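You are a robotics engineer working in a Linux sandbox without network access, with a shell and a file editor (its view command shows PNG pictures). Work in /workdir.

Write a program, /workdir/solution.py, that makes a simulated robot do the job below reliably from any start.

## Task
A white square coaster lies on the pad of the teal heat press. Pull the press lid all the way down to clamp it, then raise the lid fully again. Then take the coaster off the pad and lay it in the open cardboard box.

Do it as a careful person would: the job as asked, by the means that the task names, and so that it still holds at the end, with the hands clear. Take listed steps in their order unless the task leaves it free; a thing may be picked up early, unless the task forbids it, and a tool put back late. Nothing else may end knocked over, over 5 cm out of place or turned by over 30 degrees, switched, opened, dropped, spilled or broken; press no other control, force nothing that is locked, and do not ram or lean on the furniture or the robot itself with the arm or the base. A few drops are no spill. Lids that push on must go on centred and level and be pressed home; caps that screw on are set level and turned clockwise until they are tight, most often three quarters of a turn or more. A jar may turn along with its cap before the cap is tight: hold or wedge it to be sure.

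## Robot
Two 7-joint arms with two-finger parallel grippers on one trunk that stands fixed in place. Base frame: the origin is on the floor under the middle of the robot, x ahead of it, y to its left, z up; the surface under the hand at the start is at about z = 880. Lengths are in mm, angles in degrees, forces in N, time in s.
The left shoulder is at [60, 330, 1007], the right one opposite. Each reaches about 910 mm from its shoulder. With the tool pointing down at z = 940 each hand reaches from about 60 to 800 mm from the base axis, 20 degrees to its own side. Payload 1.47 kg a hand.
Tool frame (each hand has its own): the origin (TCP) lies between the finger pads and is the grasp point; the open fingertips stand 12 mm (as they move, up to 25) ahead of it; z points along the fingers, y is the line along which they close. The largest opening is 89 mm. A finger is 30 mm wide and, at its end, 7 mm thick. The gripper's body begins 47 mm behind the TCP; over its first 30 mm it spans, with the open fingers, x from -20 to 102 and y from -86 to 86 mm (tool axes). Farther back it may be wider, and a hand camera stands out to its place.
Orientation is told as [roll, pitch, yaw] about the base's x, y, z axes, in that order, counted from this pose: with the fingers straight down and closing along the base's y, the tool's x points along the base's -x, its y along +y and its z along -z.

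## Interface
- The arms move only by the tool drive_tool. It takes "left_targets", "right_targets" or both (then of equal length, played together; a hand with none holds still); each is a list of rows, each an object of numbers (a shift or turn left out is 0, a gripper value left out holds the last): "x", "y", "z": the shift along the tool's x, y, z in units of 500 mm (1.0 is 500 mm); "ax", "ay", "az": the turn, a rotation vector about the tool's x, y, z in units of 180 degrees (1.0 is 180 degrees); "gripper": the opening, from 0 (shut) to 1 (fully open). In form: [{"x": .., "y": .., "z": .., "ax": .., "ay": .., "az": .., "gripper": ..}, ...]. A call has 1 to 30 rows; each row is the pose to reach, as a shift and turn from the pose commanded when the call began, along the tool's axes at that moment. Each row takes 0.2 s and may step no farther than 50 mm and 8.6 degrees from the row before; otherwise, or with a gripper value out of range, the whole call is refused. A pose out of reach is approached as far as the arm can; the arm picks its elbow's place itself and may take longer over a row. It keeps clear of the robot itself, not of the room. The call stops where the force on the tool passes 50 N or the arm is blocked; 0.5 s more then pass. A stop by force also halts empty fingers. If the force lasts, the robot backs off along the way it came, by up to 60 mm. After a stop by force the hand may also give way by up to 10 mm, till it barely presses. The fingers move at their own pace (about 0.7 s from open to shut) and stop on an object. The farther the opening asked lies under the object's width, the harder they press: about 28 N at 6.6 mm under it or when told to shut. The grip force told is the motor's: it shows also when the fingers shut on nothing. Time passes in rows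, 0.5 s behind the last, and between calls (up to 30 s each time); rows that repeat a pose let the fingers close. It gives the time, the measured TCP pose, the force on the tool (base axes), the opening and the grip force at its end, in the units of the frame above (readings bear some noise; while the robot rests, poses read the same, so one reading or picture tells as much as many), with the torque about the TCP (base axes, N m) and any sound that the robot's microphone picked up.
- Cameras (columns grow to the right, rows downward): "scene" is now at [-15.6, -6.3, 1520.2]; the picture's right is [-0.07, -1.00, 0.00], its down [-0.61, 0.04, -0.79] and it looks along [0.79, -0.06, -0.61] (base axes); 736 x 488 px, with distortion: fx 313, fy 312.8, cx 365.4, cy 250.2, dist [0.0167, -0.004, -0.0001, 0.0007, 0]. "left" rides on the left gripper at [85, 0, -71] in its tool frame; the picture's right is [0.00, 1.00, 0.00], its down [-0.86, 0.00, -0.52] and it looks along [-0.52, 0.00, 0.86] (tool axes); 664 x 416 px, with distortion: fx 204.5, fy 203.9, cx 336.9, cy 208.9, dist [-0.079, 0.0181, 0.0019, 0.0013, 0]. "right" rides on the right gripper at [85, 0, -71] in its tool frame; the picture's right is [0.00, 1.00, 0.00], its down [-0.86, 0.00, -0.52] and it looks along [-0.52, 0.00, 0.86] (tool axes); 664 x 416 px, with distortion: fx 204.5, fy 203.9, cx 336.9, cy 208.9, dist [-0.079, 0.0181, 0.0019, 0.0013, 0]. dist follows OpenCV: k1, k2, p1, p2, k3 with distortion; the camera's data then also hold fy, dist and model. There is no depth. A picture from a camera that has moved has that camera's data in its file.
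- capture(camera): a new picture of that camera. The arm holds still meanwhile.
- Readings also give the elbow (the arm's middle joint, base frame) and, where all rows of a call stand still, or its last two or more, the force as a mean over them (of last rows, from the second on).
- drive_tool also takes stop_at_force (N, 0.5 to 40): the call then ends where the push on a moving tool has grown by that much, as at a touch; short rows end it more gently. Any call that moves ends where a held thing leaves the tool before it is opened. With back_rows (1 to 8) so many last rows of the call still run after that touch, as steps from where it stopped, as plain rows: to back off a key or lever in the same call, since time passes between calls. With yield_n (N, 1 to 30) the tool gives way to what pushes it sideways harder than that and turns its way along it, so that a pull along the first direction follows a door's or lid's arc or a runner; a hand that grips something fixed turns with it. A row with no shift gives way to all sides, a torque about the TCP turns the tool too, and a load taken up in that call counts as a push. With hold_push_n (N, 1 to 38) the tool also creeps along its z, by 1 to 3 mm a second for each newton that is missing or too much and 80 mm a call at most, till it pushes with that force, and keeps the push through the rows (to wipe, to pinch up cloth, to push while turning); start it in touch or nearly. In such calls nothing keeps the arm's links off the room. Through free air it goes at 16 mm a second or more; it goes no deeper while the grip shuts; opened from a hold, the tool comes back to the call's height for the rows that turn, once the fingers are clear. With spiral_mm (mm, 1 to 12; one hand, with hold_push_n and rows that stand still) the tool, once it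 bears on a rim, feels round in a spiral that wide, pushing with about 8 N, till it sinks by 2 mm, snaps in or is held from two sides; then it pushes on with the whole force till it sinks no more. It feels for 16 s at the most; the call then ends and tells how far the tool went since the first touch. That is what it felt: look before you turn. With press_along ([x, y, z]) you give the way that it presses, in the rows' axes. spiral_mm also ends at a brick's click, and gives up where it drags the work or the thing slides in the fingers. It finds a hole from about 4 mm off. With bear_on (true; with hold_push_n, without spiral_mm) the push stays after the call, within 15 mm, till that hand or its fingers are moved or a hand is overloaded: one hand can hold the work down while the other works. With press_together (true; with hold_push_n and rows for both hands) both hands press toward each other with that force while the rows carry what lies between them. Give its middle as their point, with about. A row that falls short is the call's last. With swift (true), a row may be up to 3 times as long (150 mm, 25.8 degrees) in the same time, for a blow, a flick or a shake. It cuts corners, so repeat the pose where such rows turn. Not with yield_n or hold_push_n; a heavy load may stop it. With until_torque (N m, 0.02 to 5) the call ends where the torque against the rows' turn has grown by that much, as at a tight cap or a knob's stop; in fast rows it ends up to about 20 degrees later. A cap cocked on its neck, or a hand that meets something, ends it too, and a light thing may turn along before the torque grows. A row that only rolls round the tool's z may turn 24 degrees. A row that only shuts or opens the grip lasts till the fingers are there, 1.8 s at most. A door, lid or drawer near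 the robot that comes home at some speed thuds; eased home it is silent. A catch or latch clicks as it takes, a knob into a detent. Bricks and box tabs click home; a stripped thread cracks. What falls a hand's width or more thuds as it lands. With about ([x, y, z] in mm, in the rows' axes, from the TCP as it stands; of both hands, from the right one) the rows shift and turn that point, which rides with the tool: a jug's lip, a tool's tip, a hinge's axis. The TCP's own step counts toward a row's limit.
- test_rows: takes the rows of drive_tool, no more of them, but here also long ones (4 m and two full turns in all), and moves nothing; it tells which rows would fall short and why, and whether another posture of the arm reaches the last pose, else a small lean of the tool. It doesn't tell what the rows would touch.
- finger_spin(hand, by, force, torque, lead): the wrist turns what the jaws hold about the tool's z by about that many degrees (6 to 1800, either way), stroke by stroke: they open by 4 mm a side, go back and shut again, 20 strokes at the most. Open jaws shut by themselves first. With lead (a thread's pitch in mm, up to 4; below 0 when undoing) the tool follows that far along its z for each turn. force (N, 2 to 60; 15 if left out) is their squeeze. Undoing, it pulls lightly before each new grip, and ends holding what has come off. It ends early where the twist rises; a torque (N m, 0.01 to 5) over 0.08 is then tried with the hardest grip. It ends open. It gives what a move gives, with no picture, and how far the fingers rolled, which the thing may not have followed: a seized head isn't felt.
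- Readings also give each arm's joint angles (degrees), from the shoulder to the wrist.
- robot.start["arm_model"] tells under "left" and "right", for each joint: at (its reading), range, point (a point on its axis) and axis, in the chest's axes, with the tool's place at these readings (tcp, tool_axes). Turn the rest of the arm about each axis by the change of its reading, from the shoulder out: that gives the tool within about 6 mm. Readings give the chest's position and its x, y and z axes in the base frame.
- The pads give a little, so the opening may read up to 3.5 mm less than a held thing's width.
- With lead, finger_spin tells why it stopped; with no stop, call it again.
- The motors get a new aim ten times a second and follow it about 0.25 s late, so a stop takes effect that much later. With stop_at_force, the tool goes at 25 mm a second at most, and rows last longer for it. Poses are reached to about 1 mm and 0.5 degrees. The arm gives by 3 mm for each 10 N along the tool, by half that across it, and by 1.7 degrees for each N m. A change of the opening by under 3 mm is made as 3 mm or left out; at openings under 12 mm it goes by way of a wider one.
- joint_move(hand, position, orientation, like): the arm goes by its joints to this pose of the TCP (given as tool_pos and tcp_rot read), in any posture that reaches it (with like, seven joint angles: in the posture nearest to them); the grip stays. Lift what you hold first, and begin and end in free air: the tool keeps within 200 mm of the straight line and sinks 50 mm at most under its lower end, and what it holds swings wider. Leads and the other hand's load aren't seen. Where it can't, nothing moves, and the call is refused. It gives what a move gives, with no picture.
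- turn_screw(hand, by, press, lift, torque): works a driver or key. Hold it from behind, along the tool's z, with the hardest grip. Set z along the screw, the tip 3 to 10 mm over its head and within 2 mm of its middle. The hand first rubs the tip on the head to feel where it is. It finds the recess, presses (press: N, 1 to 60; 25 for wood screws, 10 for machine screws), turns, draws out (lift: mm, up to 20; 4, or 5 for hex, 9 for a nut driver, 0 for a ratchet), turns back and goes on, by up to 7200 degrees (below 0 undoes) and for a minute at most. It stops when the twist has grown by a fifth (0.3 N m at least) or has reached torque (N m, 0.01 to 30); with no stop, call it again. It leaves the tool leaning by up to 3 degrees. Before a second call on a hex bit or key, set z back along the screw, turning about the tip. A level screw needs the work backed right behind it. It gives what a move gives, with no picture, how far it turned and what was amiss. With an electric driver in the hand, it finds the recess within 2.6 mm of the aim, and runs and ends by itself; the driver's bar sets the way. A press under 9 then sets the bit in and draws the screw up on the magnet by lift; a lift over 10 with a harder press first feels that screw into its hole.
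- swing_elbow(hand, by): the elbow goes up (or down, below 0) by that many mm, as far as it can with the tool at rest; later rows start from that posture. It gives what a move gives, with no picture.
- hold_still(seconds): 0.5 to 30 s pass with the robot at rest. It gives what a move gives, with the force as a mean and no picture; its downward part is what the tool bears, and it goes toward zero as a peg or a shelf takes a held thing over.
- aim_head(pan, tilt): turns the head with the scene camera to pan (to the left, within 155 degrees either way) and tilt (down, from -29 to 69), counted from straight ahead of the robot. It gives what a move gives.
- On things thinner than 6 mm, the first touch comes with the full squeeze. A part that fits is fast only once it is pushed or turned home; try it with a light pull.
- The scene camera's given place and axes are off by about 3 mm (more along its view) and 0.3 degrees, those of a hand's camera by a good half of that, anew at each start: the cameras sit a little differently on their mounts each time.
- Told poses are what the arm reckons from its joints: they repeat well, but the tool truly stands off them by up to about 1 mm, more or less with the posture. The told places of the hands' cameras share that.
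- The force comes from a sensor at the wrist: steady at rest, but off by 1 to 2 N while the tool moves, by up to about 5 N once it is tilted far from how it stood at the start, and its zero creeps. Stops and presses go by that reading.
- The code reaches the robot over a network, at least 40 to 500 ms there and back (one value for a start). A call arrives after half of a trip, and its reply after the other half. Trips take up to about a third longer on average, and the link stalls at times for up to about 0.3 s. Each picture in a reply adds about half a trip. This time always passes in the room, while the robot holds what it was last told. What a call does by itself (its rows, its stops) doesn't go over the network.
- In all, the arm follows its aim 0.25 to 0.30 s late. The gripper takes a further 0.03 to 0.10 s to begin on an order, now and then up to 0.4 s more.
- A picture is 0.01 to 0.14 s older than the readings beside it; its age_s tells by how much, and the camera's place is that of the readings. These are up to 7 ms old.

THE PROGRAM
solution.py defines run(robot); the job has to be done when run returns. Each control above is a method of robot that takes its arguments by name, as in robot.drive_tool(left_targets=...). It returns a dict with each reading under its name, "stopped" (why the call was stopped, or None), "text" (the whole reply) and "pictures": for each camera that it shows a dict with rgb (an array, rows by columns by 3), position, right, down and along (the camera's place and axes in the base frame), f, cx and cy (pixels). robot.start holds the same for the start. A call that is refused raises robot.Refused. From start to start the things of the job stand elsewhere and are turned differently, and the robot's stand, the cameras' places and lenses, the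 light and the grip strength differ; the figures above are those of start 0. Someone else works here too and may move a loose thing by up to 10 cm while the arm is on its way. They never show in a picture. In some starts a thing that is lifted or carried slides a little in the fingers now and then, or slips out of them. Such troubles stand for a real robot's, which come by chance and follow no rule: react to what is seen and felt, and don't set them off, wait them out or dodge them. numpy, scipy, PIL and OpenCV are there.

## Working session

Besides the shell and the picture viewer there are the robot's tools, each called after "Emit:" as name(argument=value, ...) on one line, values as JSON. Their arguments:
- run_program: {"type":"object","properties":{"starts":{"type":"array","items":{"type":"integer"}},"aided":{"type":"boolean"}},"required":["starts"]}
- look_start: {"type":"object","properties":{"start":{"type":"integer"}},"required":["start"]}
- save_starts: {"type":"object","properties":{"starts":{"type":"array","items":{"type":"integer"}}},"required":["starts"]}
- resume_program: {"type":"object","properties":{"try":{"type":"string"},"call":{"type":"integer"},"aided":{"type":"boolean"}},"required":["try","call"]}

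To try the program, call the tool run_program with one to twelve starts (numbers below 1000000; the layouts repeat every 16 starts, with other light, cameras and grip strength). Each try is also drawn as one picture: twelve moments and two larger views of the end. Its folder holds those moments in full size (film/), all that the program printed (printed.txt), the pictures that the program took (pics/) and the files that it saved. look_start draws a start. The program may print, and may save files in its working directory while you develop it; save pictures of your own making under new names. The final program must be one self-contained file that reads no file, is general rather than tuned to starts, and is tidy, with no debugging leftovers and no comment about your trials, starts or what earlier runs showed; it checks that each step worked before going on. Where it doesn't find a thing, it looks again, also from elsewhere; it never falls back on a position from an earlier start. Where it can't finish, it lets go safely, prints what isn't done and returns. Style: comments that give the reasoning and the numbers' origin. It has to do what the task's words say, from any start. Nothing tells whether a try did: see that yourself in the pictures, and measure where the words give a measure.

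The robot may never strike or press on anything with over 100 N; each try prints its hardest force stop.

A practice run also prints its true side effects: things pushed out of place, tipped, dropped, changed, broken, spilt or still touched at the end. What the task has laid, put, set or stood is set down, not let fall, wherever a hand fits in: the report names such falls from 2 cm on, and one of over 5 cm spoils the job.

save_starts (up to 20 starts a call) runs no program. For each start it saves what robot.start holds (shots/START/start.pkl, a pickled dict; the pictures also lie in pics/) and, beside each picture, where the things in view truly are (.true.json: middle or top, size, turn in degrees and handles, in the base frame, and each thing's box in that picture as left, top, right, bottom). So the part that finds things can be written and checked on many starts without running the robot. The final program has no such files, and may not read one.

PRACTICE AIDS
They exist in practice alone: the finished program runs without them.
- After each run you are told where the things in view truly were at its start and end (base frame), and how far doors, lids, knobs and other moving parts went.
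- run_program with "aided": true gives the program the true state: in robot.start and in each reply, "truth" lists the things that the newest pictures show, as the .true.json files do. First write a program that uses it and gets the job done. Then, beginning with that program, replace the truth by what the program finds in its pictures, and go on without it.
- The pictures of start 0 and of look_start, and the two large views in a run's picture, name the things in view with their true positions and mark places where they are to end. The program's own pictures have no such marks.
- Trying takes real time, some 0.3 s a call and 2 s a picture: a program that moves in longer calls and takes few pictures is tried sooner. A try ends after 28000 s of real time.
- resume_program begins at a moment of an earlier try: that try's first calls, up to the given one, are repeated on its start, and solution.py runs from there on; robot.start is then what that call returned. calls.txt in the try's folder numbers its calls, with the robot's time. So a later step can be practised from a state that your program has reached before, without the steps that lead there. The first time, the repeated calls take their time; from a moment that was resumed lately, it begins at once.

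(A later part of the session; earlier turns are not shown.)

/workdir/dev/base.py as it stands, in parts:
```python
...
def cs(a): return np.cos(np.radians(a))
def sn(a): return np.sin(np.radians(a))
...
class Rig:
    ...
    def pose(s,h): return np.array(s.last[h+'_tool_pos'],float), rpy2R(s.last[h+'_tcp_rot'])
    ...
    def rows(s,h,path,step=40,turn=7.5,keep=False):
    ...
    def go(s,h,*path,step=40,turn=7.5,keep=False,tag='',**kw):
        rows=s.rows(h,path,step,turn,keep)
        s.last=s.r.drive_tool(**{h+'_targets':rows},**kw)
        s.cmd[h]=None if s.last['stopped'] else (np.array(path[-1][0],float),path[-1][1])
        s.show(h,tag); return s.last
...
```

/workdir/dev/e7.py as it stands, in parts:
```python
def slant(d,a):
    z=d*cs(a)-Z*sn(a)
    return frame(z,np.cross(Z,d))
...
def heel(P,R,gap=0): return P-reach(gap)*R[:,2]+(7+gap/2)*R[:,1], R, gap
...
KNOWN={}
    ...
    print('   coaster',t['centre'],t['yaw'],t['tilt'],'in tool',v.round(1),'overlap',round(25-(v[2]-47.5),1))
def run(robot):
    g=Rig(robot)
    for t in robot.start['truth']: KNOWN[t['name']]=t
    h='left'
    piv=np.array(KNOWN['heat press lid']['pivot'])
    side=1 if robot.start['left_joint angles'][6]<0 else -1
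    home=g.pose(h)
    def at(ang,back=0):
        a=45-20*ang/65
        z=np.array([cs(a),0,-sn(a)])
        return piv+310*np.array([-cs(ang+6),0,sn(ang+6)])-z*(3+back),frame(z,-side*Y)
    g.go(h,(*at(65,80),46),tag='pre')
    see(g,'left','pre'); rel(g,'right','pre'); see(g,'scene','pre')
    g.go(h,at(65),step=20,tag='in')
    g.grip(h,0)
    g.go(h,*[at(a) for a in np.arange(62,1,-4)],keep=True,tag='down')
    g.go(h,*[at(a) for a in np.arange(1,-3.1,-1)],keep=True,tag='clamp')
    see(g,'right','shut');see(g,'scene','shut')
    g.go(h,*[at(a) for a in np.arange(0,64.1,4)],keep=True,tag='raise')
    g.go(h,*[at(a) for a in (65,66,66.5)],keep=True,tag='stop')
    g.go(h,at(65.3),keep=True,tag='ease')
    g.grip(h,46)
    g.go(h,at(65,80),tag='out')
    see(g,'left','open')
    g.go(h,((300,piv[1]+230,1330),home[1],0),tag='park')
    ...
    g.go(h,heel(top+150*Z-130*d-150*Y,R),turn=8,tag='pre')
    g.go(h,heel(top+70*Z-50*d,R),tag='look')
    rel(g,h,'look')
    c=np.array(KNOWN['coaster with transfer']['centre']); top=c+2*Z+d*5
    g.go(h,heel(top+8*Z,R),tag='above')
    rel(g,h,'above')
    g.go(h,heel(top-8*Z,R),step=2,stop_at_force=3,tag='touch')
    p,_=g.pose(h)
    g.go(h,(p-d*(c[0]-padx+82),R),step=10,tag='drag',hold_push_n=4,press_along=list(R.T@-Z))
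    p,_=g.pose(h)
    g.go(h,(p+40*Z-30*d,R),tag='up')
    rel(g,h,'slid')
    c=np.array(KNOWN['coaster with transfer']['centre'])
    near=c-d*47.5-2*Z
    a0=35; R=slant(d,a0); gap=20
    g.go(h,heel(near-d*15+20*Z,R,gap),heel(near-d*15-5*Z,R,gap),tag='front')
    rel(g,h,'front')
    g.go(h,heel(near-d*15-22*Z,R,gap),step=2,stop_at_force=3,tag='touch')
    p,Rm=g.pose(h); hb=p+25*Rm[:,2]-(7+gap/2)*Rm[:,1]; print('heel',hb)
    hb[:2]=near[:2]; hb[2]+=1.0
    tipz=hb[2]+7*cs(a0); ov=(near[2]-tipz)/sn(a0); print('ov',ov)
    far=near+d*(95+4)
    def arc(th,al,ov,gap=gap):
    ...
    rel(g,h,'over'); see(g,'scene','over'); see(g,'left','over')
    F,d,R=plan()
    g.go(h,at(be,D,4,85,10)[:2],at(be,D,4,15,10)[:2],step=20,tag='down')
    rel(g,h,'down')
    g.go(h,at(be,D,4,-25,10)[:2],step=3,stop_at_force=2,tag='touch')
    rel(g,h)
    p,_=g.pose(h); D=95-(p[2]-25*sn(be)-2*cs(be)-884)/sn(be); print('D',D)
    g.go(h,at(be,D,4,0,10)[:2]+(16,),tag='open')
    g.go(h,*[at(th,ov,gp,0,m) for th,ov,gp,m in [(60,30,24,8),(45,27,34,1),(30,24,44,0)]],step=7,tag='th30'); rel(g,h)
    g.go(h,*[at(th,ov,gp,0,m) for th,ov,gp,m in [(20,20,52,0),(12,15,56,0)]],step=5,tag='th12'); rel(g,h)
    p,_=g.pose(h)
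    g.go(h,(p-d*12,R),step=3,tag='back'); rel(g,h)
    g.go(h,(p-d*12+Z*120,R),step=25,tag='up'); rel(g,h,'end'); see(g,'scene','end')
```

```bash
cd /workdir; for s in 2 5; do grep -v coaster runs/008_start$s/printed.txt | sed -n '1,25p' | sed 's/ T=.*gap/ gap/' | cut -c1-330 | awk -v s=$s '(s==2)||(NR>=4&&NR<=10)'; echo; done
```

```text
pre t=3.8 l p=[529.0, 219.4, 1333.4] r=[65.0, 0.3, -90.1] F=[-0.7, 0.4, 0.4] gap=46.4 gf=0.1 q=[-32, -41, 33, 119, 26, 32, 84] el=[-59, 223, 1258]  
in t=6.8 l p=[601.0, 220.1, 1299.9] r=[65.0, -0.4, -89.9] F=[-0.3, 0.5, 0.5] gap=46.4 gf=0.1 q=[-39, -29, 43, 116, 23, 22, 87] el=[-1, 234, 1282]  
grip t=8.5 l p=[600.7, 220.2, 1298.1] r=[64.9, 0.1, -90.1] F=[-2.7, 0.7, 0.7] gap=21.6 gf=27.7 q=[-39, -29, 43, 116, 22, 22, 86] el=[-2, 234, 1282]  
down t=12.5 l p=[395.8, 219.6, 1046.8] r=[45.8, 0.0, -90.1] F=[-1.5, 2.0, 0.3] gap=21.6 gf=27.6 q=[-11, -68, 37, 164, 36, 35, 87] el=[-184, 249, 1157]  
clamp t=14.4 l p=[394.8, 219.4, 1039.6] r=[46.1, -0.2, -90.1] F=[3.7, 15.5, 24.8] gap=21.6 gf=27.8 q=[-10, -68, 38, 165, 37, 33, 87] el=[-185, 252, 1157]  ['heard: click']
raise t=19.7 l p=[594.1, 219.7, 1293.4] r=[63.8, 0.1, -90.4] F=[-10.3, 1.2, -1.9] gap=21.6 gf=27.9 q=[-38, -30, 42, 117, 24, 23, 85] el=[-7, 233, 1280]  
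stop t=21.1 l p=[604.2, 219.6, 1296.8] r=[64.5, 0.0, -90.6] F=[-18.8, 2.5, -4.0] gap=21.6 gf=28.3 q=[-40, -28, 44, 115, 23, 22, 86] el=[3, 235, 1283]  
ease t=22.1 l p=[604.2, 219.6, 1296.8] r=[64.8, 0.0, -90.6] F=[0.1, 0.3, -1.2] gap=21.6 gf=28.4 q=[-39, -28, 43, 115, 23, 22, 86] el=[1, 235, 1283]  
grip t=23.6 l p=[603.2, 220.6, 1300.3] r=[65.4, -0.5, -90.1] F=[-0.2, 0.9, 0.5] gap=46.1 gf=0.1 q=[-40, -29, 43, 116, 23, 21, 86] el=[0, 234, 1282]  
out t=25.2 l p=[528.1, 219.6, 1333.1] r=[64.9, -0.1, -90.0] F=[-0.4, 0.9, 0.6] gap=46.1 gf=0.0 q=[-32, -41, 33, 119, 26, 32, 84] el=[-60, 222, 1257]  
park t=29.6 l p=[299.6, 449.4, 1332.0] r=[0.1, 0.2, 0.4] F=[0.3, 0.4, -0.1] gap=0.0 gf=21.2 q=[-64, -17, 23, 66, 8, 130, 144] el=[61, 285, 1301]  
pre t=34.9 r p=[406.5, 69.1, 1133.7] r=[35.1, -0.1, -90.1] F=[0.3, -0.6, 0.8] gap=0.0 gf=18.8 q=[40, -6, 19, 105, -31, 64, -20] el=[64, -304, 1303]  
look t=37.0 r p=[486.3, 220.4, 1051.8] r=[35.0, -0.2, -90.1] F=[0.0, 0.0, 0.6] gap=0.0 gf=19.1 q=[48, 32, 20, 69, -45, 69, -14] el=[179, -169, 1228]  
above t=39.4 r p=[535.7, 221.3, 992.6] r=[34.7, 0.2, -90.0] F=[0.1, -0.5, 0.9] gap=0.0 gf=18.7 q=[46, 40, 18, 67, -46, 62, -14] el=[206, -157, 1201]  
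touch t=42.6 r p=[536.8, 220.5, 980.8] r=[35.2, 0.1, -89.9] F=[0.0, -0.2, 1.5] gap=0.0 gf=18.7 q=[46, 40, 17, 69, -47, 60, -13] el=[206, -158, 1201] stopped in row 9 (right hand): the force on the tool changed by as much as  
drag t=45.3 r p=[454.9, 220.3, 980.6] r=[35.4, 0.1, -89.9] F=[1.2, -0.3, 4.5] gap=0.0 gf=18.6 q=[49, 30, 18, 83, -48, 60, -4] el=[172, -175, 1235]  
up t=46.5 r p=[425.0, 220.3, 1018.3] r=[34.4, -0.1, -89.8] F=[0.0, -0.2, 0.7] gap=0.0 gf=19.1 q=[50, 27, 20, 82, -45, 65, -5] el=[157, -183, 1247]  
front t=48.6 r p=[384.9, 219.0, 1004.7] r=[54.8, -0.1, -90.3] F=[0.2, -0.2, 1.6] gap=20.0 gf=0.1 q=[61, 23, 16, 96, -68, 66, 18] el=[124, -183, 1258]  ['right hand out of reach, approached as far as the arm can: row 4 (row 4: the arm would meet the other arm; short by 25.0 mm and 0.0 degrees)']
touch t=50.3 r p=[384.9, 219.0, 1004.6] r=[54.7, -0.1, -90.3] F=[0.1, -0.2, 1.4] gap=20.0 gf=0.2 q=[61, 23, 16, 96, -68, 66, 18] el=[124, -183, 1258]  ['right hand out of reach, approached as far as the arm can: row 2 (row 2: the arm would meet the other arm; short by 4.0 mm and 0.0 degrees)']
heel [395.4794563  218.89517585 976.27926349]
ov -48.83974659469927
under t=51.5 r p=[384.9, 219.0, 1004.6] r=[54.7, -0.1, -90.3] F=[0.1, -0.2, 1.4] gap=20.0 gf=0.1 q=[61, 23, 16, 96, -68, 66, 18] el=[124, -183, 1258]  ['right hand out of reach, approached as far as the arm can: row 2 (row 2: the arm would meet the other arm; short by 5.0 mm and 0.0 degrees)']
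grip t=52.8 r p=[384.9, 219.0, 1004.6] r=[54.7, -0.1, -90.3] F=[0.1, -0.1, 1.6] gap=0.0 gf=22.7 q=[61, 23, 16, 96, -68, 66, 18] el=[124, -183, 1258]  
lift t=53.8 r p=[384.9, 219.0, 1004.6] r=[54.7, -0.1, -90.3] F=[-0.1, -0.2, 1.4] gap=0.0 gf=22.6 q=[61, 23, 16, 96, -68, 66, 18] el=[124, -183, 1258]  ['right hand out of reach, approached as far as the arm can: row 1 (row 1: the arm would meet the other arm; short by 29.0 mm and 0.0 degrees)']
rear t=56.7 r p=[438.6, 219.1, 1117.8] r=[16.3, 0.1, -89.7] F=[0.1, -0.2, 0.2] gap=0.0 gf=22.0 q=[56, 48, 20, 25, -30, 100, -29] el=[186, -113, 1167]  ['right hand out of reach, approached as far as the arm can: row 8 (row 8: the arm is stretched; short by 15.0 mm and 6.0 degrees)']

down t=10.7 l p=[395.5, 219.5, 1047.5] r=[45.7, 0.1, -90.0] F=[-0.5, -2.4, 0.4] gap=21.5 gf=19.9 q=[-12, -68, 37, 164, 36, 35, 87] el=[-184, 248, 1157]  
clamp t=12.3 l p=[395.5, 218.7, 1038.5] r=[45.7, -0.2, -90.2] F=[3.2, 8.6, 21.2] gap=21.5 gf=19.7 q=[-11, -67, 38, 165, 37, 33, 87] el=[-183, 252, 1160]  ['heard: click']
raise t=16.5 l p=[594.0, 219.1, 1292.3] r=[63.9, 0.3, -90.5] F=[-9.1, 0.0, -2.8] gap=21.2 gf=20.0 q=[-38, -30, 42, 117, 24, 23, 85] el=[-7, 232, 1280]  
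stop t=17.7 l p=[605.3, 219.2, 1296.0] r=[64.4, 0.2, -90.4] F=[-16.1, 0.7, -4.8] gap=21.5 gf=19.6 q=[-40, -28, 44, 115, 23, 22, 86] el=[4, 234, 1283]  
ease t=18.5 l p=[605.3, 219.2, 1296.0] r=[64.8, 0.2, -90.4] F=[3.5, -0.4, -1.3] gap=21.5 gf=20.2 q=[-40, -28, 44, 115, 23, 21, 86] el=[2, 234, 1283]  
grip t=19.5 l p=[602.9, 220.1, 1300.6] r=[65.2, -0.1, -90.0] F=[0.3, -0.1, 0.2] gap=46.0 gf=0.0 q=[-40, -29, 44, 115, 23, 22, 86] el=[0, 233, 1282]  
out t=20.7 l p=[529.1, 220.5, 1332.7] r=[64.8, 0.0, -90.0] F=[0.2, -0.1, -0.1] gap=46.0 gf=0.1 q=[-32, -41, 33, 119, 26, 32, 84] el=[-59, 223, 1258]  
```

View /workdir/runs/008_start2/film.png

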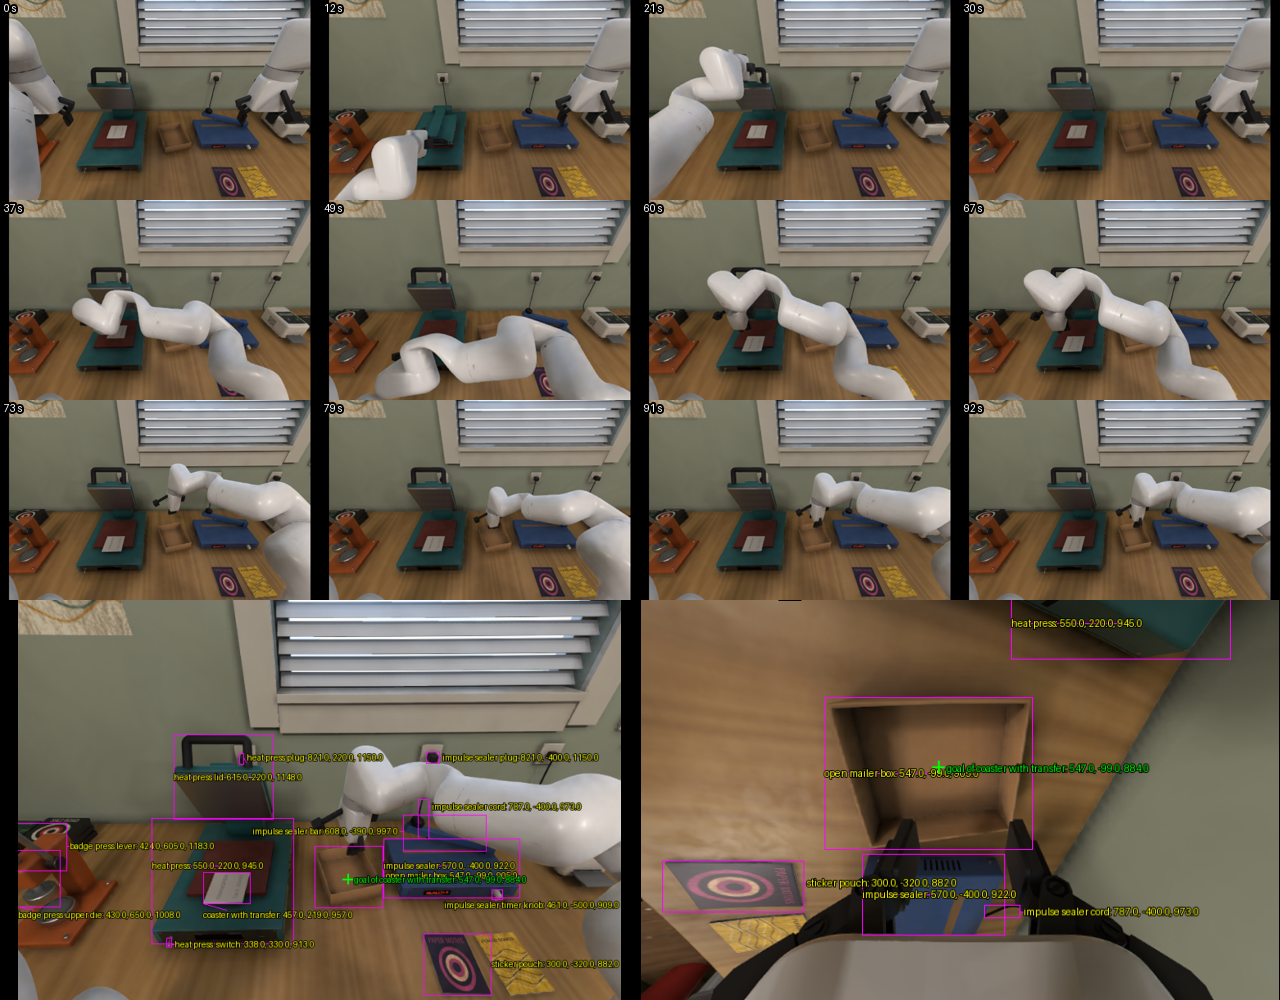

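```bash
cd /workdir; python3 - <<'EOF'
s=open('dev/e7.py').read()
i=s.index("def run(robot):")
open('dev/e8.py','w').write(s[:i]+'''
def run(robot):
    g=Rig(robot); h='right'
    home=g.pose('left')
    for park in [(300,450,1330),(380,430,1380),(200,520,1330)]:
        g.go('left',(park,home[1],0))
        out=[]
        for yaw in (0,10):
            d=np.array([cs(yaw),sn(yaw),0]); R=slant(d,35)
            for dy in (0,-15,-30,-45,-60):
                c=np.array([458,220+dy,941.]); P=c-d*65
                t=robot.test_rows(right_targets=g.rows(h,[heel(P+100*Z-150*Y+60*X,R,20),heel(P+30*Z,R,20),heel(P,R,20)],1e4,60))
                out.append((yaw,dy,'ok' if 'every' in t['text'] else t['text'][-45:-20]))
        print(park,out)
''')
EOF
cat dev/base.py dev/e8.py > solution.py
```

```text
(no output)
```

Emit:
run_program(starts=[2])

```text
start 2: the program ran to its end; ended at 15 s after 33 calls; force stops 0; side effects: none; picture: runs/009_start2/film.png
truly, at the start (base frame, mm): heat press lid middle [615.0, 220.0, 1148.0], turned to 65.0 degrees (shut 0.0, open 65.0); coaster with transfer middle [540.0, 220.0, 957.0], turned 0.0 degrees; mailer top [544.0, -100.0, 884.0], turned 13.0 degrees; badge press lever middle [424.0, 605.0, 1183.0], turned to -0.0 degrees (shut 0.0, open 70.0); heat press  switch middle [338.0, 330.0, 913.0], turned to -0.0 degrees (shut 0.0, open 38.0); sticker pouch middle [300.0, -320.0, 882.0], turned -91.0 degrees; sticker pouch middle [300.0, -450.0, 882.0], turned -86.0 degrees; impulse sealer bar middle [608.0, -390.0, 997.0], turned to -0.0 degrees (shut 0.0, open 18.0); impulse sealer timer knob middle [461.0, -500.0, 909.0], turned to 0.0 degrees (shut 0.0, open 270.0); heat press middle [550.0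, 220.0, 945.0], turned -90.0 degrees; badge press upper die middle [430.0, 650.0, 1008.0], slid to -0.0 (shut 0.0, open 46.0); impulse sealer middle [570.0, -400.0, 922.0], turned -90.0 degrees
truly, at the end (base frame, mm): heat press lid middle [615.0, 220.0, 1148.0], turned to 65.0 degrees (shut 0.0, open 65.0); coaster with transfer middle [540.0, 220.0, 957.0], turned 0.0 degrees; mailer top [544.0, -100.0, 884.0], turned 13.0 degrees; badge press lever middle [424.0, 605.0, 1183.0], turned to -0.0 degrees (shut 0.0, open 70.0); sticker pouch middle [300.0, -320.0, 882.0], turned -91.0 degrees; sticker pouch middle [300.0, -450.0, 882.0], turned -86.0 degrees; impulse sealer bar middle [608.0, -390.0, 997.0], turned to -0.0 degrees (shut 0.0, open 18.0); impulse sealer timer knob middle [461.0, -500.0, 909.0], turned to 0.0 degrees (shut 0.0, open 270.0); impulse sealer middle [570.0, -400.0, 922.0], turned -90.0 degrees; badge press upper die middle [430.0, 650.0, 1008.0], slid to -0.0 (shut 0.0, open 46.0)
truly, parts that move: heat press lid turns from 0 (shut) to 65 (open) degrees: 65 at the start, 65 to 65 on the way, 65 at the end; badge press lever turns from 0 (shut) to 70 (open) degrees: -0 at the start, -0 to -0 on the way, -0 at the end; heat press  switch turns from 0 (shut) to 38 (open) degrees: -0 at the start, -0 to -0 on the way, -0 at the end; impulse sealer bar turns from 0 (shut) to 18 (open) degrees: -0 at the start, -0 to -0 on the way, -0 at the end; impulse sealer timer knob turns from 0 (shut) to 270 (open) degrees: 0 at the start, 0 to 0 on the way, 0 at the end; badge press upper die slides from 0 (shut) to 46 (open) mm: -0 at the start, -0 to -0 on the way, -0 at the end
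 t=1.6 l p=[300.0, 450.0, 1330.8] r=[0.1, -0.3, -0.1] F=[0.0, -0.2, 0.5] T=[0.01, -0.01, 0.0] gap=0.0 gf=21.9 q=[-64, -18, 22, 67, 9, 129, 143] el=[59, 282, 1301]  
(300, 450, 1330) [(0, 0, '[0.0, 15.0, 0.0] degrees '), (0, -15, '[0.0, 15.0, 0.0] degrees '), (0, -30, 'ok'), (0, -45, 'ok'), (0, -60, 'ok'), (10, 0, 'ok'), (10, -15, 'ok'), (10, -30, 'ok'), (10, -45, 'ok'), (10, -60, 'ok')]
 t=6.4 l p=[356.2, 436.0, 1362.5] r=[-0.3, 0.2, 0.2] F=[0.0, 0.0, -0.1] T=[0.0, 0.0, 0.01] gap=0.0 gf=22.3 q=[-36, 14, 35, 21, -14, 147, 167] el=[168, 371, 1281]  ['left hand out of reach, approached as far as the arm can: row 3 (row 3: the arm is stretched; short by 30.0 mm and 0.0 degrees)']
(380, 430, 1380) [(0, 0, '[0.0, 15.0, 0.0] degrees '), (0, -15, 'ok'), (0, -30, 'ok'), (0, -45, 'ok'), (0, -60, 'ok'), (10, 0, 'ok'), (10, -15, 'ok'), (10, -30, 'ok'), (10, -45, 'ok'), (10, -60, 'ok')]
 t=11.7 l p=[199.4, 520.0, 1330.6] r=[0.0, 0.0, 0.0] F=[0.2, 0.2, 0.0] T=[-0.04, 0.03, 0.01] gap=0.0 gf=22.0 q=[-68, -21, 8, 71, 4, 130, 121] el=[45, 274, 1299]  
(200, 520, 1330) [(0, 0, '[0.0, 15.0, 0.0] degrees '), (0, -15, '[0.0, 15.0, 0.0] degrees '), (0, -30, 'ok'), (0, -45, 'ok'), (0, -60, 'ok'), (10, 0, 'ok'), (10, -15, 'ok'), (10, -30, 'ok'), (10, -45, 'ok'), (10, -60, 'ok')]
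```

```bash
cd /workdir; python3 - <<'EOF'
s=open('dev/e7.py').read()
s="import builtins\nLOG=open('log.txt','w',buffering=1)\ndef print(*a): builtins.print(*a,file=LOG)\n"+s
s=s.replace("""    g.go(h,(p-d*(c[0]-padx+82),R),step=10,tag='drag',hold_push_n=4,press_along=list(R.T@-Z))
""","""    d=np.array([cs(10),sn(10),0]); R2=slant(d,55)
    goal=np.array([padx-82,piv[1]-40,(p+25*R[:,2]-7*R[:,1])[2]])+5*d
    g.go(h,heel(goal,R2)[:2],step=10,tag='drag',hold_push_n=4,press_along=list(R.T@-Z)); R=R2
""")
s=s.replace("    near=c-d*47.5-2*Z\n","    yw=KNOWN['coaster with transfer']['yaw']; d=np.array([cs(yw),sn(yw),0]); near=c-d*47.5-2*Z\n")
s=s.replace("(45,27,34,1),(30,24,44,0)]","(45,27,34,4),(30,24,44,2)]").replace("(20,20,52,0),(12,15,56,0)","(20,20,52,1.5),(12,15,56,1)")
s=s.replace("np.arange(1,-3.1,-1)","np.arange(1,-2.1,-1)")
open('dev/e9.py','w').write(s)
EOF
cat dev/base.py dev/e9.py > solution.py
```

```text
(no output)
```

Emit:
run_program(starts=[18,19,21,22,24,26,29,31], aided=true)

```text
start 18: the program ran to its end; ended at 107 s after 65 calls; force stops 0; side effects: none; picture: runs/010_start18/film.png
truly, at the start (base frame, mm): heat press lid middle [615.0, 220.0, 1148.0], turned to 65.0 degrees (shut 0.0, open 65.0); coaster with transfer middle [540.0, 220.0, 957.0], turned 0.0 degrees; mailer top [544.0, -100.0, 884.0], turned 13.0 degrees; badge press lever middle [424.0, 605.0, 1183.0], turned to -0.0 degrees (shut 0.0, open 70.0); heat press  switch middle [338.0, 330.0, 913.0], turned to -0.0 degrees (shut 0.0, open 38.0); sticker pouch middle [300.0, -320.0, 882.0], turned -91.0 degrees; sticker pouch middle [300.0, -450.0, 882.0], turned -86.0 degrees; impulse sealer bar middle [608.0, -390.0, 997.0], turned to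 -0.0 degrees (shut 0.0, open 18.0); impulse sealer timer knob middle [461.0, -500.0, 909.0], turned to 0.0 degrees (shut 0.0, open 270.0); badge press upper die middle [430.0, 650.0, 1008.0], slid to -0.0 (shut 0.0, open 46.0); heat press middle [550.0, 220.0, 945.0], turned -90.0 degrees; impulse sealer middle [570.0, -400.0, 922.0], turned -90.0 degrees
truly, at the end (base frame, mm): heat press lid middle [615.0, 220.0, 1147.0], turned to 64.8 degrees (shut 0.0, open 65.0); coaster with transfer middle [581.0, -91.0, 886.0], turned 13.0 degrees; mailer top [549.0, -99.0, 884.0], turned 13.0 degrees; open mailer box middle [549.0, -99.0, 905.0], turned 13.0 degrees; badge press lever middle [424.0, 605.0, 1183.0], turned to -0.0 degrees (shut 0.0, open 70.0); impulse sealer bar middle [608.0, -390.0, 997.0], turned to -0.0 degrees (shut 0.0, open 18.0); impulse sealer middle [570.0, -400.0, 922.0], turned -90.0 degrees; heat press middle [550.0, 220.0, 945.0], turned -90.0 degrees; sticker pouch middle [300.0, -320.0, 882.0], turned -91.0 degrees; impulse sealer cord middle [787.0, -400.0, 973.0]; badge press upper die middle [430.0, 650.0, 1008.0], slid to -0.0 (shut 0.0, open 46.0); impulse sealer plug middle [821.0, -400.0, 1150.0], turned -90.0 degrees; impulse sealer timer knob middle [461.0, -500.0, 909.0], turned to 0.0 degrees (shut 0.0, open 270.0); heat press plug middle [821.0, 220.0, 1150.0], turned -90.0 degrees; heat press  switch middle [338.0, 330.0, 913.0], turned to -0.0 degrees (shut 0.0, open 38.0)
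truly, parts that move: heat press lid turns from 0 (shut) to 65 (open) degrees: 65 at the start, 0.1 to 65 on the way, 64.8 at the end; badge press lever turns from 0 (shut) to 70 (open) degrees: -0 at the start, -0 to -0 on the way, -0 at the end; heat press  switch turns from 0 (shut) to 38 (open) degrees: -0 at the start, -0 to -0 on the way, -0 at the end; impulse sealer bar turns from 0 (shut) to 18 (open) degrees: -0 at the start, -0 to -0 on the way, -0 at the end; impulse sealer timer knob turns from 0 (shut) to 270 (open) degrees: 0 at the start, 0 to 0 on the way, 0 at the end; badge press upper die slides from 0 (shut) to 46 (open) mm: -0 at the start, -0 to -0 on the way, -0 at the end

start 19: the program ran to its end; ended at 81 s after 65 calls; force stops 0; side effects: none; picture: runs/010_start19/film.png
truly, at the start (base frame, mm): heat press lid middle [615.0, 120.0, 1148.0], turned to 65.0 degrees (shut 0.0, open 65.0); coaster with transfer middle [540.0, 120.0, 957.0], turned 0.0 degrees; mailer top [299.0, -204.0, 884.0], turned -137.0 degrees; badge press lever middle [424.0, 505.0, 1183.0], turned to -0.0 degrees (shut 0.0, open 70.0); badge press upper die middle [430.0, 550.0, 1008.0], slid to -0.0 (shut 0.0, open 46.0); heat press  switch middle [338.0, 230.0, 913.0], turned to -0.0 degrees (shut 0.0, open 38.0); open mailer box middle [299.0, -204.0, 905.0], turned -137.0 degrees; sticker pouch middle [300.0, -420.0, 882.0], turned -91.0 degrees; impulse sealer bar middle [608.0, -490.0, 997.0], turned to -0.0 degrees (shut 0.0, open 18.0); sticker pouch middle [300.0, -550.0, 882.0], turned -86.0 degrees; impulse sealer middle [570.0, -500.0, 922.0], turned -90.0 degrees; impulse sealer timer knob middle [461.0, -600.0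, 909.0], turned to 0.0 degrees (shut 0.0, open 270.0); heat press middle [550.0, 120.0, 945.0], turned -90.0 degrees
truly, at the end (base frame, mm): heat press lid middle [615.0, 120.0, 1147.0], turned to 64.6 degrees (shut 0.0, open 65.0); coaster with transfer middle [326.0, -178.0, 886.0], turned 43.0 degrees; mailer top [303.0, -201.0, 884.0], turned -137.0 degrees; open mailer box middle [303.0, -201.0, 905.0], turned -137.0 degrees; badge press lever middle [424.0, 505.0, 1183.0], turned to -0.0 degrees (shut 0.0, open 70.0); sticker pouch middle [300.0, -420.0, 882.0], turned -91.0 degrees; sticker pouch middle [300.0, -550.0, 882.0], turned -86.0 degrees; badge press upper die middle [430.0, 550.0, 1008.0], slid to -0.0 (shut 0.0, open 46.0); impulse sealer bar middle [608.0, -490.0, 997.0], turned to -0.0 degrees (shut 0.0, open 18.0); impulse sealer middle [570.0, -500.0, 922.0], turned -90.0 degrees; heat press middle [550.0, 120.0, 945.0], turned -90.0 degrees; heat press  switch middle [338.0, 230.0, 913.0], turned to -0.0 degrees (shut 0.0, open 38.0)
truly, parts that move: heat press lid turns from 0 (shut) to 65 (open) degrees: 65 at the start, 0.1 to 65 on the way, 64.6 at the end; badge press lever turns from 0 (shut) to 70 (open) degrees: -0 at the start, -0 to -0 on the way, -0 at the end; badge press upper die slides from 0 (shut) to 46 (open) mm: -0 at the start, -0 to -0 on the way, -0 at the end; heat press  switch turns from 0 (shut) to 38 (open) degrees: -0 at the start, -0 to -0 on the way, -0 at the end; impulse sealer bar turns from 0 (shut) to 18 (open) degrees: -0 at the start, -0 to -0 on the way, -0 at the end; impulse sealer timer knob turns from 0 (shut) to 270 (open) degrees: 0 at the start, 0 to 0 on the way, 0 at the end

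start 21: the program ran to its end; ended at 73 s after 65 calls; force stops 0; side effects: none; picture: runs/010_start21/film.png
truly, at the start (base frame, mm): heat press lid middle [615.0, 220.0, 1148.0], turned to 65.0 degrees (shut 0.0, open 65.0); coaster with transfer middle [540.0, 220.0, 957.0], turned 0.0 degrees; mailer top [272.0, -40.0, 884.0], turned -92.0 degrees; badge press lever middle [424.0, 605.0, 1183.0], turned to -0.0 degrees (shut 0.0, open 70.0); heat press  switch middle [338.0, 330.0, 913.0], turned to -0.0 degrees (shut 0.0, open 38.0); sticker pouch middle [300.0, -320.0, 882.0], turned -91.0 degrees; sticker pouch middle [300.0, -450.0, 882.0], turned -86.0 degrees; impulse sealer bar middle [608.0, -390.0, 997.0], turned to -0.0 degrees (shut 0.0, open 18.0); impulse sealer timer knob middle [461.0, -500.0, 909.0], turned to 0.0 degrees (shut 0.0, open 270.0); badge press upper die middle [430.0, 650.0, 1008.0], slid to -0.0 (shut 0.0, open 46.0); heat press middle [550.0, 220.0, 945.0], turned -90.0 degrees; impulse sealer middle [570.0, -400.0, 922.0], turned -90.0 degrees; open mailer box middle [272.0, -40.0, 905.0], turned -92.0 degrees
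truly, at the end (base frame, mm): heat press lid middle [615.0, 220.0, 1148.0], turned to 64.9 degrees (shut 0.0, open 65.0); coaster with transfer middle [386.0, 8.0, 907.0], turned -1.0 degrees; mailer top [270.0, -40.0, 884.0], turned -91.0 degrees; open mailer box middle [270.0, -40.0, 905.0], turned -91.0 degrees; badge press lever middle [424.0, 605.0, 1183.0], turned to -0.0 degrees (shut 0.0, open 70.0); sticker pouch middle [300.0, -320.0, 882.0], turned -91.0 degrees; heat press  switch middle [338.0, 330.0, 913.0], turned to -0.0 degrees (shut 0.0, open 38.0); badge press upper die middle [430.0, 650.0, 1008.0], slid to -0.0 (shut 0.0, open 46.0); heat press middle [550.0, 220.0, 945.0], turned -90.0 degrees; sticker pouch middle [300.0, -450.0, 882.0], turned -86.0 degrees
truly, parts that move: heat press lid turns from 0 (shut) to 65 (open) degrees: 65 at the start, 0.1 to 65 on the way, 64.9 at the end; badge press lever turns from 0 (shut) to 70 (open) degrees: -0 at the start, -0 to -0 on the way, -0 at the end; heat press  switch turns from 0 (shut) to 38 (open) degrees: -0 at the start, -0 to -0 on the way, -0 at the end; impulse sealer bar turns from 0 (shut) to 18 (open) degrees: -0 at the start, -0 to -0 on the way, -0 at the end; impulse sealer timer knob turns from 0 (shut) to 270 (open) degrees: 0 at the start, 0 to 0 on the way, 0 at the end; badge press upper die slides from 0 (shut) to 46 (open) mm: -0 at the start, -0 to -0 on the way, -0 at the end

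start 22: the program ran to its end; ended at 88 s after 65 calls; force stops 0; side effects: none; picture: runs/010_start22/film.png
truly, at the start (base frame, mm): heat press lid middle [665.0, 220.0, 1148.0], turned to 65.0 degrees (shut 0.0, open 65.0); coaster with transfer middle [590.0, 220.0, 957.0], turned 0.0 degrees; mailer top [373.0, -153.0, 884.0], turned 6.0 degrees; badge press lever middle [474.0, 605.0, 1183.0], turned to -0.0 degrees (shut 0.0, open 70.0); heat press  switch middle [388.0, 330.0, 913.0], turned to -0.0 degrees (shut 0.0, open 38.0); sticker pouch middle [350.0, -320.0, 882.0], turned -91.0 degrees; sticker pouch middle [350.0, -450.0, 882.0], turned -86.0 degrees; open mailer box middle [373.0, -153.0, 905.0], turned 6.0 degrees; impulse sealer timer knob middle [511.0, -500.0, 909.0], turned to 0.0 degrees (shut 0.0, open 270.0); impulse sealer bar middle [658.0, -390.0, 997.0], turned to -0.0 degrees (shut 0.0, open 18.0); badge press upper die middle [480.0, 650.0, 1008.0], slid to -0.0 (shut 0.0, open 46.0); heat press middle [600.0, 220.0, 945.0], turned -90.0 degrees; impulse sealer middle [620.0, -400.0, 922.0], turned -90.0 degrees
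truly, at the end (base frame, mm): heat press lid middle [665.0, 220.0, 1148.0], turned to 64.8 degrees (shut 0.0, open 65.0); coaster with transfer middle [410.0, -148.0, 886.0], turned 6.0 degrees; mailer top [377.0, -152.0, 884.0], turned 6.0 degrees; open mailer box middle [377.0, -152.0, 905.0], turned 6.0 degrees; sticker pouch middle [350.0, -320.0, 882.0], turned -91.0 degrees; badge press lever middle [474.0, 605.0, 1183.0], turned to -0.0 degrees (shut 0.0, open 70.0); sticker pouch middle [350.0, -450.0, 882.0], turned -86.0 degrees; impulse sealer bar middle [658.0, -390.0, 997.0], turned to -0.0 degrees (shut 0.0, open 18.0); impulse sealer middle [620.0, -400.0, 922.0], turned -90.0 degrees; impulse sealer timer knob middle [511.0, -500.0, 909.0], turned to 0.0 degrees (shut 0.0, open 270.0); badge press upper die middle [480.0, 650.0, 1008.0], slid to -0.0 (shut 0.0, open 46.0); heat press  switch middle [388.0, 330.0, 913.0], turned to -0.0 degrees (shut 0.0, open 38.0)
truly, parts that move: heat press lid turns from 0 (shut) to 65 (open) degrees: 65 at the start, 0.1 to 65 on the way, 64.8 at the end; badge press lever turns from 0 (shut) to 70 (open) degrees: -0 at the start, -0 to -0 on the way, -0 at the end; heat press  switch turns from 0 (shut) to 38 (open) degrees: -0 at the start, -0 to -0 on the way, -0 at the end; impulse sealer timer knob turns from 0 (shut) to 270 (open) degrees: 0 at the start, 0 to 0 on the way, 0 at the end; impulse sealer bar turns from 0 (shut) to 18 (open) degrees: -0 at the start, -0 to -0 on the way, -0 at the end; badge press upper die slides from 0 (shut) to 46 (open) mm: -0 at the start, -0 to -0 on the way, -0 at the end

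start 24: the program ran to its end; ended at 84 s after 65 calls; force stops 0; side effects: none; picture: runs/010_start24/film.png
truly, at the start (base frame, mm): heat press lid middle [615.0, 120.0, 1148.0], turned to 65.0 degrees (shut 0.0, open 65.0); coaster with transfer middle [540.0, 120.0, 957.0], turned 0.0 degrees; mailer top [500.0, -186.0, 884.0], turned 68.0 degrees; badge press lever middle [424.0, 505.0, 1183.0], turned to -0.0 degrees (shut 0.0, open 70.0); badge press upper die middle [430.0, 550.0, 1008.0], slid to -0.0 (shut 0.0, open 46.0); heat press  switch middle [338.0, 230.0, 913.0], turned to -0.0 degrees (shut 0.0, open 38.0); sticker pouch middle [300.0, -420.0, 882.0], turned -91.0 degrees; impulse sealer bar middle [608.0, -490.0, 997.0], turned to -0.0 degrees (shut 0.0, open 18.0); open mailer box middle [500.0, -186.0, 905.0], turned 68.0 degrees; sticker pouch middle [300.0, -550.0, 882.0], turned -86.0 degrees; impulse sealer middle [570.0, -500.0, 922.0], turned -90.0 degrees; impulse sealer timer knob middle [461.0, -600.0, 909.0], turned to 0.0 degrees (shut 0.0, open 270.0); heat press middle [550.0, 120.0, 945.0], turned -90.0 degrees
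truly, at the end (base frame, mm): heat press lid middle [615.0, 120.0, 1148.0], turned to 64.9 degrees (shut 0.0, open 65.0); coaster with transfer middle [526.0, -196.0, 886.0], turned -22.0 degrees; mailer top [504.0, -188.0, 884.0], turned 68.0 degrees; open mailer box middle [504.0, -188.0, 905.0], turned 68.0 degrees; badge press lever middle [424.0, 505.0, 1183.0], turned to -0.0 degrees (shut 0.0, open 70.0); heat press middle [550.0, 120.0, 945.0], turned -90.0 degrees; impulse sealer bar middle [608.0, -490.0, 997.0], turned to -0.0 degrees (shut 0.0, open 18.0); sticker pouch middle [300.0, -420.0, 882.0], turned -91.0 degrees; impulse sealer middle [570.0, -500.0, 922.0], turned -90.0 degrees; badge press upper die middle [430.0, 550.0, 1008.0], slid to -0.0 (shut 0.0, open 46.0); heat press  switch middle [338.0, 230.0, 913.0], turned to -0.0 degrees (shut 0.0, open 38.0); impulse sealer timer knob middle [461.0, -600.0, 909.0], turned to 0.0 degrees (shut 0.0, open 270.0); impulse sealer cord middle [787.0, -500.0, 973.0]; sticker pouch middle [300.0, -550.0, 882.0], turned -86.0 degrees
truly, parts that move: heat press lid turns from 0 (shut) to 65 (open) degrees: 65 at the start, 0.1 to 65 on the way, 64.9 at the end; badge press lever turns from 0 (shut) to 70 (open) degrees: -0 at the start, -0 to -0 on the way, -0 at the end; badge press upper die slides from 0 (shut) to 46 (open) mm: -0 at the start, -0 to -0 on the way, -0 at the end; heat press  switch turns from 0 (shut) to 38 (open) degrees: -0 at the start, -0 to -0 on the way, -0 at the end; impulse sealer bar turns from 0 (shut) to 18 (open) degrees: -0 at the start, -0 to -0 on the way, -0 at the end; impulse sealer timer knob turns from 0 (shut) to 270 (open) degrees: 0 at the start, 0 to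 0 on the way, 0 at the end

start 26: the program ran to its end; ended at 78 s after 65 calls; force stops 0; side effects: none; picture: runs/010_start26/film.png
truly, at the start (base frame, mm): heat press lid middle [665.0, 220.0, 1148.0], turned to 65.0 degrees (shut 0.0, open 65.0); coaster with transfer middle [590.0, 220.0, 957.0], turned 0.0 degrees; mailer top [443.0, -71.0, 884.0], turned 119.0 degrees; badge press lever middle [474.0, 605.0, 1183.0], turned to -0.0 degrees (shut 0.0, open 70.0); heat press  switch middle [388.0, 330.0, 913.0], turned to -0.0 degrees (shut 0.0, open 38.0); sticker pouch middle [350.0, -320.0, 882.0], turned -91.0 degrees; sticker pouch middle [350.0, -450.0, 882.0], turned -86.0 degrees; impulse sealer timer knob middle [511.0, -500.0, 909.0], turned to 0.0 degrees (shut 0.0, open 270.0); impulse sealer bar middle [658.0, -390.0, 997.0], turned to -0.0 degrees (shut 0.0, open 18.0); badge press upper die middle [480.0, 650.0, 1008.0], slid to -0.0 (shut 0.0, open 46.0); heat press middle [600.0, 220.0, 945.0], turned -90.0 degrees; open mailer box middle [443.0, -71.0, 905.0], turned 119.0 degrees; impulse sealer middle [620.0, -400.0, 922.0], turned -90.0 degrees
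truly, at the end (base frame, mm): heat press lid middle [664.0, 220.0, 1147.0], turned to 64.3 degrees (shut 0.0, open 65.0); coaster with transfer middle [466.0, -57.0, 886.0], turned 29.0 degrees; mailer top [446.0, -69.0, 884.0], turned 119.0 degrees; open mailer box middle [446.0, -69.0, 905.0], turned 119.0 degrees; badge press lever middle [474.0, 605.0, 1183.0], turned to -0.0 degrees (shut 0.0, open 70.0); sticker pouch middle [350.0, -320.0, 882.0], turned -91.0 degrees; heat press middle [600.0, 220.0, 945.0], turned -90.0 degrees; impulse sealer bar middle [658.0, -390.0, 997.0], turned to -0.0 degrees (shut 0.0, open 18.0); impulse sealer middle [620.0, -400.0, 922.0], turned -90.0 degrees; sticker pouch middle [350.0, -450.0, 882.0], turned -86.0 degrees; badge press upper die middle [480.0, 650.0, 1008.0], slid to -0.0 (shut 0.0, open 46.0); heat press  switch middle [388.0, 330.0, 913.0], turned to -0.0 degrees (shut 0.0, open 38.0); impulse sealer timer knob middle [511.0, -500.0, 909.0], turned to 0.0 degrees (shut 0.0, open 270.0)
truly, parts that move: heat press lid turns from 0 (shut) to 65 (open) degrees: 65 at the start, 0.1 to 65 on the way, 64.3 at the end; badge press lever turns from 0 (shut) to 70 (open) degrees: -0 at the start, -0 to -0 on the way, -0 at the end; heat press  switch turns from 0 (shut) to 38 (open) degrees: -0 at the start, -0 to -0 on the way, -0 at the end; impulse sealer timer knob turns from 0 (shut) to 270 (open) degrees: 0 at the start, 0 to 0 on the way, 0 at the end; impulse sealer bar turns from 0 (shut) to 18 (open) degrees: -0 at the start, -0 to -0 on the way, -0 at the end; badge press upper die slides from 0 (shut) to 46 (open) mm: -0 at the start, -0 to -0 on the way, -0 at the end

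start 29: the program ran to its end; ended at 85 s after 65 calls; force stops 0; side effects: none; picture: runs/010_start29/film.png
truly, at the start (base frame, mm): heat press lid middle [615.0, 120.0, 1148.0], turned to 65.0 degrees (shut 0.0, open 65.0); coaster with transfer middle [540.0, 120.0, 957.0], turned 0.0 degrees; mailer top [489.0, -213.0, 884.0], turned -34.0 degrees; badge press lever middle [424.0, 505.0, 1183.0], turned to -0.0 degrees (shut 0.0, open 70.0); badge press upper die middle [430.0, 550.0, 1008.0], slid to -0.0 (shut 0.0, open 46.0); heat press  switch middle [338.0, 230.0, 913.0], turned to -0.0 degrees (shut 0.0, open 38.0); sticker pouch middle [300.0, -420.0, 882.0], turned -91.0 degrees; open mailer box middle [489.0, -213.0, 905.0], turned -34.0 degrees; impulse sealer bar middle [608.0, -490.0, 997.0], turned to -0.0 degrees (shut 0.0, open 18.0); sticker pouch middle [300.0, -550.0, 882.0], turned -86.0 degrees; impulse sealer middle [570.0, -500.0, 922.0], turned -90.0 degrees; impulse sealer timer knob middle [461.0, -600.0, 909.0], turned to 0.0 degrees (shut 0.0, open 270.0); heat press middle [550.0, 120.0, 945.0], turned -90.0 degrees
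truly, at the end (base frame, mm): heat press lid middle [615.0, 120.0, 1148.0], turned to 64.8 degrees (shut 0.0, open 65.0); coaster with transfer middle [521.0, -233.0, 886.0], turned -34.0 degrees; mailer top [492.0, -216.0, 884.0], turned -34.0 degrees; open mailer box middle [492.0, -216.0, 905.0], turned -34.0 degrees; badge press lever middle [424.0, 505.0, 1183.0], turned to -0.0 degrees (shut 0.0, open 70.0); impulse sealer bar middle [608.0, -490.0, 997.0], turned to -0.0 degrees (shut 0.0, open 18.0); sticker pouch middle [300.0, -420.0, 882.0], turned -91.0 degrees; impulse sealer middle [570.0, -500.0, 922.0], turned -90.0 degrees; heat press middle [550.0, 120.0, 945.0], turned -90.0 degrees; badge press upper die middle [430.0, 550.0, 1008.0], slid to -0.0 (shut 0.0, open 46.0); impulse sealer timer knob middle [461.0, -600.0, 909.0], turned to 0.0 degrees (shut 0.0, open 270.0); sticker pouch middle [300.0, -550.0, 882.0], turned -86.0 degrees; impulse sealer cord middle [787.0, -500.0, 973.0]; heat press  switch middle [338.0, 230.0, 913.0], turned to -0.0 degrees (shut 0.0, open 38.0)
truly, parts that move: heat press lid turns from 0 (shut) to 65 (open) degrees: 65 at the start, 0.1 to 65 on the way, 64.8 at the end; badge press lever turns from 0 (shut) to 70 (open) degrees: -0 at the start, -0 to -0 on the way, -0 at the end; badge press upper die slides from 0 (shut) to 46 (open) mm: -0 at the start, -0 to -0 on the way, -0 at the end; heat press  switch turns from 0 (shut) to 38 (open) degrees: -0 at the start, -0 to -0 on the way, -0 at the end; impulse sealer bar turns from 0 (shut) to 18 (open) degrees: -0 at the start, -0 to -0 on the way, -0 at the end; impulse sealer timer knob turns from 0 (shut) to 270 (open) degrees: 0 at the start, 0 to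 0 on the way, 0 at the end

start 31: the program ran to its end; ended at 89 s after 65 calls; force stops 1, the hardest at 87 N; side effects: none; picture: runs/010_start31/film.png
truly, at the start (base frame, mm): heat press lid middle [615.0, 220.0, 1148.0], turned to 65.0 degrees (shut 0.0, open 65.0); coaster with transfer middle [540.0, 220.0, 957.0], turned 0.0 degrees; mailer top [405.0, -72.0, 884.0], turned -168.0 degrees; badge press lever middle [424.0, 605.0, 1183.0], turned to -0.0 degrees (shut 0.0, open 70.0); heat press  switch middle [338.0, 330.0, 913.0], turned to -0.0 degrees (shut 0.0, open 38.0); sticker pouch middle [300.0, -320.0, 882.0], turned -91.0 degrees; sticker pouch middle [300.0, -450.0, 882.0], turned -86.0 degrees; impulse sealer bar middle [608.0, -390.0, 997.0], turned to -0.0 degrees (shut 0.0, open 18.0); impulse sealer timer knob middle [461.0, -500.0, 909.0], turned to 0.0 degrees (shut 0.0, open 270.0); badge press upper die middle [430.0, 650.0, 1008.0], slid to -0.0 (shut 0.0, open 46.0); heat press middle [550.0, 220.0, 945.0], turned -90.0 degrees; impulse sealer middle [570.0, -400.0, 922.0], turned -90.0 degrees; open mailer box middle [405.0, -72.0, 905.0], turned -168.0 degrees
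truly, at the end (base frame, mm): heat press lid middle [616.0, 220.0, 1148.0], turned to 64.9 degrees (shut 0.0, open 65.0); coaster with transfer middle [509.0, 167.0, 957.0], turned 9.0 degrees; mailer top [407.0, -71.0, 884.0], turned -168.0 degrees; open mailer box middle [407.0, -71.0, 905.0], turned -168.0 degrees; badge press lever middle [424.0, 605.0, 1183.0], turned to -0.0 degrees (shut 0.0, open 70.0); sticker pouch middle [300.0, -320.0, 882.0], turned -91.0 degrees; heat press middle [550.0, 220.0, 945.0], turned -90.0 degrees; impulse sealer bar middle [608.0, -390.0, 997.0], turned to -0.0 degrees (shut 0.0, open 18.0); impulse sealer middle [570.0, -400.0, 922.0], turned -90.0 degrees; badge press upper die middle [430.0, 650.0, 1008.0], slid to -0.0 (shut 0.0, open 46.0); sticker pouch middle [300.0, -450.0, 882.0], turned -86.0 degrees; heat press  switch middle [339.0, 330.0, 913.0], turned to -0.0 degrees (shut 0.0, open 38.0); impulse sealer timer knob middle [461.0, -500.0, 909.0], turned to 0.0 degrees (shut 0.0, open 270.0)
truly, parts that move: heat press lid turns from 0 (shut) to 65 (open) degrees: 65 at the start, 0.1 to 65 on the way, 64.9 at the end; badge press lever turns from 0 (shut) to 70 (open) degrees: -0 at the start, -0 to -0 on the way, -0 at the end; heat press  switch turns from 0 (shut) to 38 (open) degrees: -0 at the start, -0 to -0 on the way, -0 at the end; impulse sealer bar turns from 0 (shut) to 18 (open) degrees: -0 at the start, -0 to -0 on the way, -0 at the end; impulse sealer timer knob turns from 0 (shut) to 270 (open) degrees: 0 at the start, 0 to 0 on the way, 0 at the end; badge press upper die slides from 0 (shut) to 46 (open) mm: -0 at the start, -0 to -0 on the way, -0 at the end
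```

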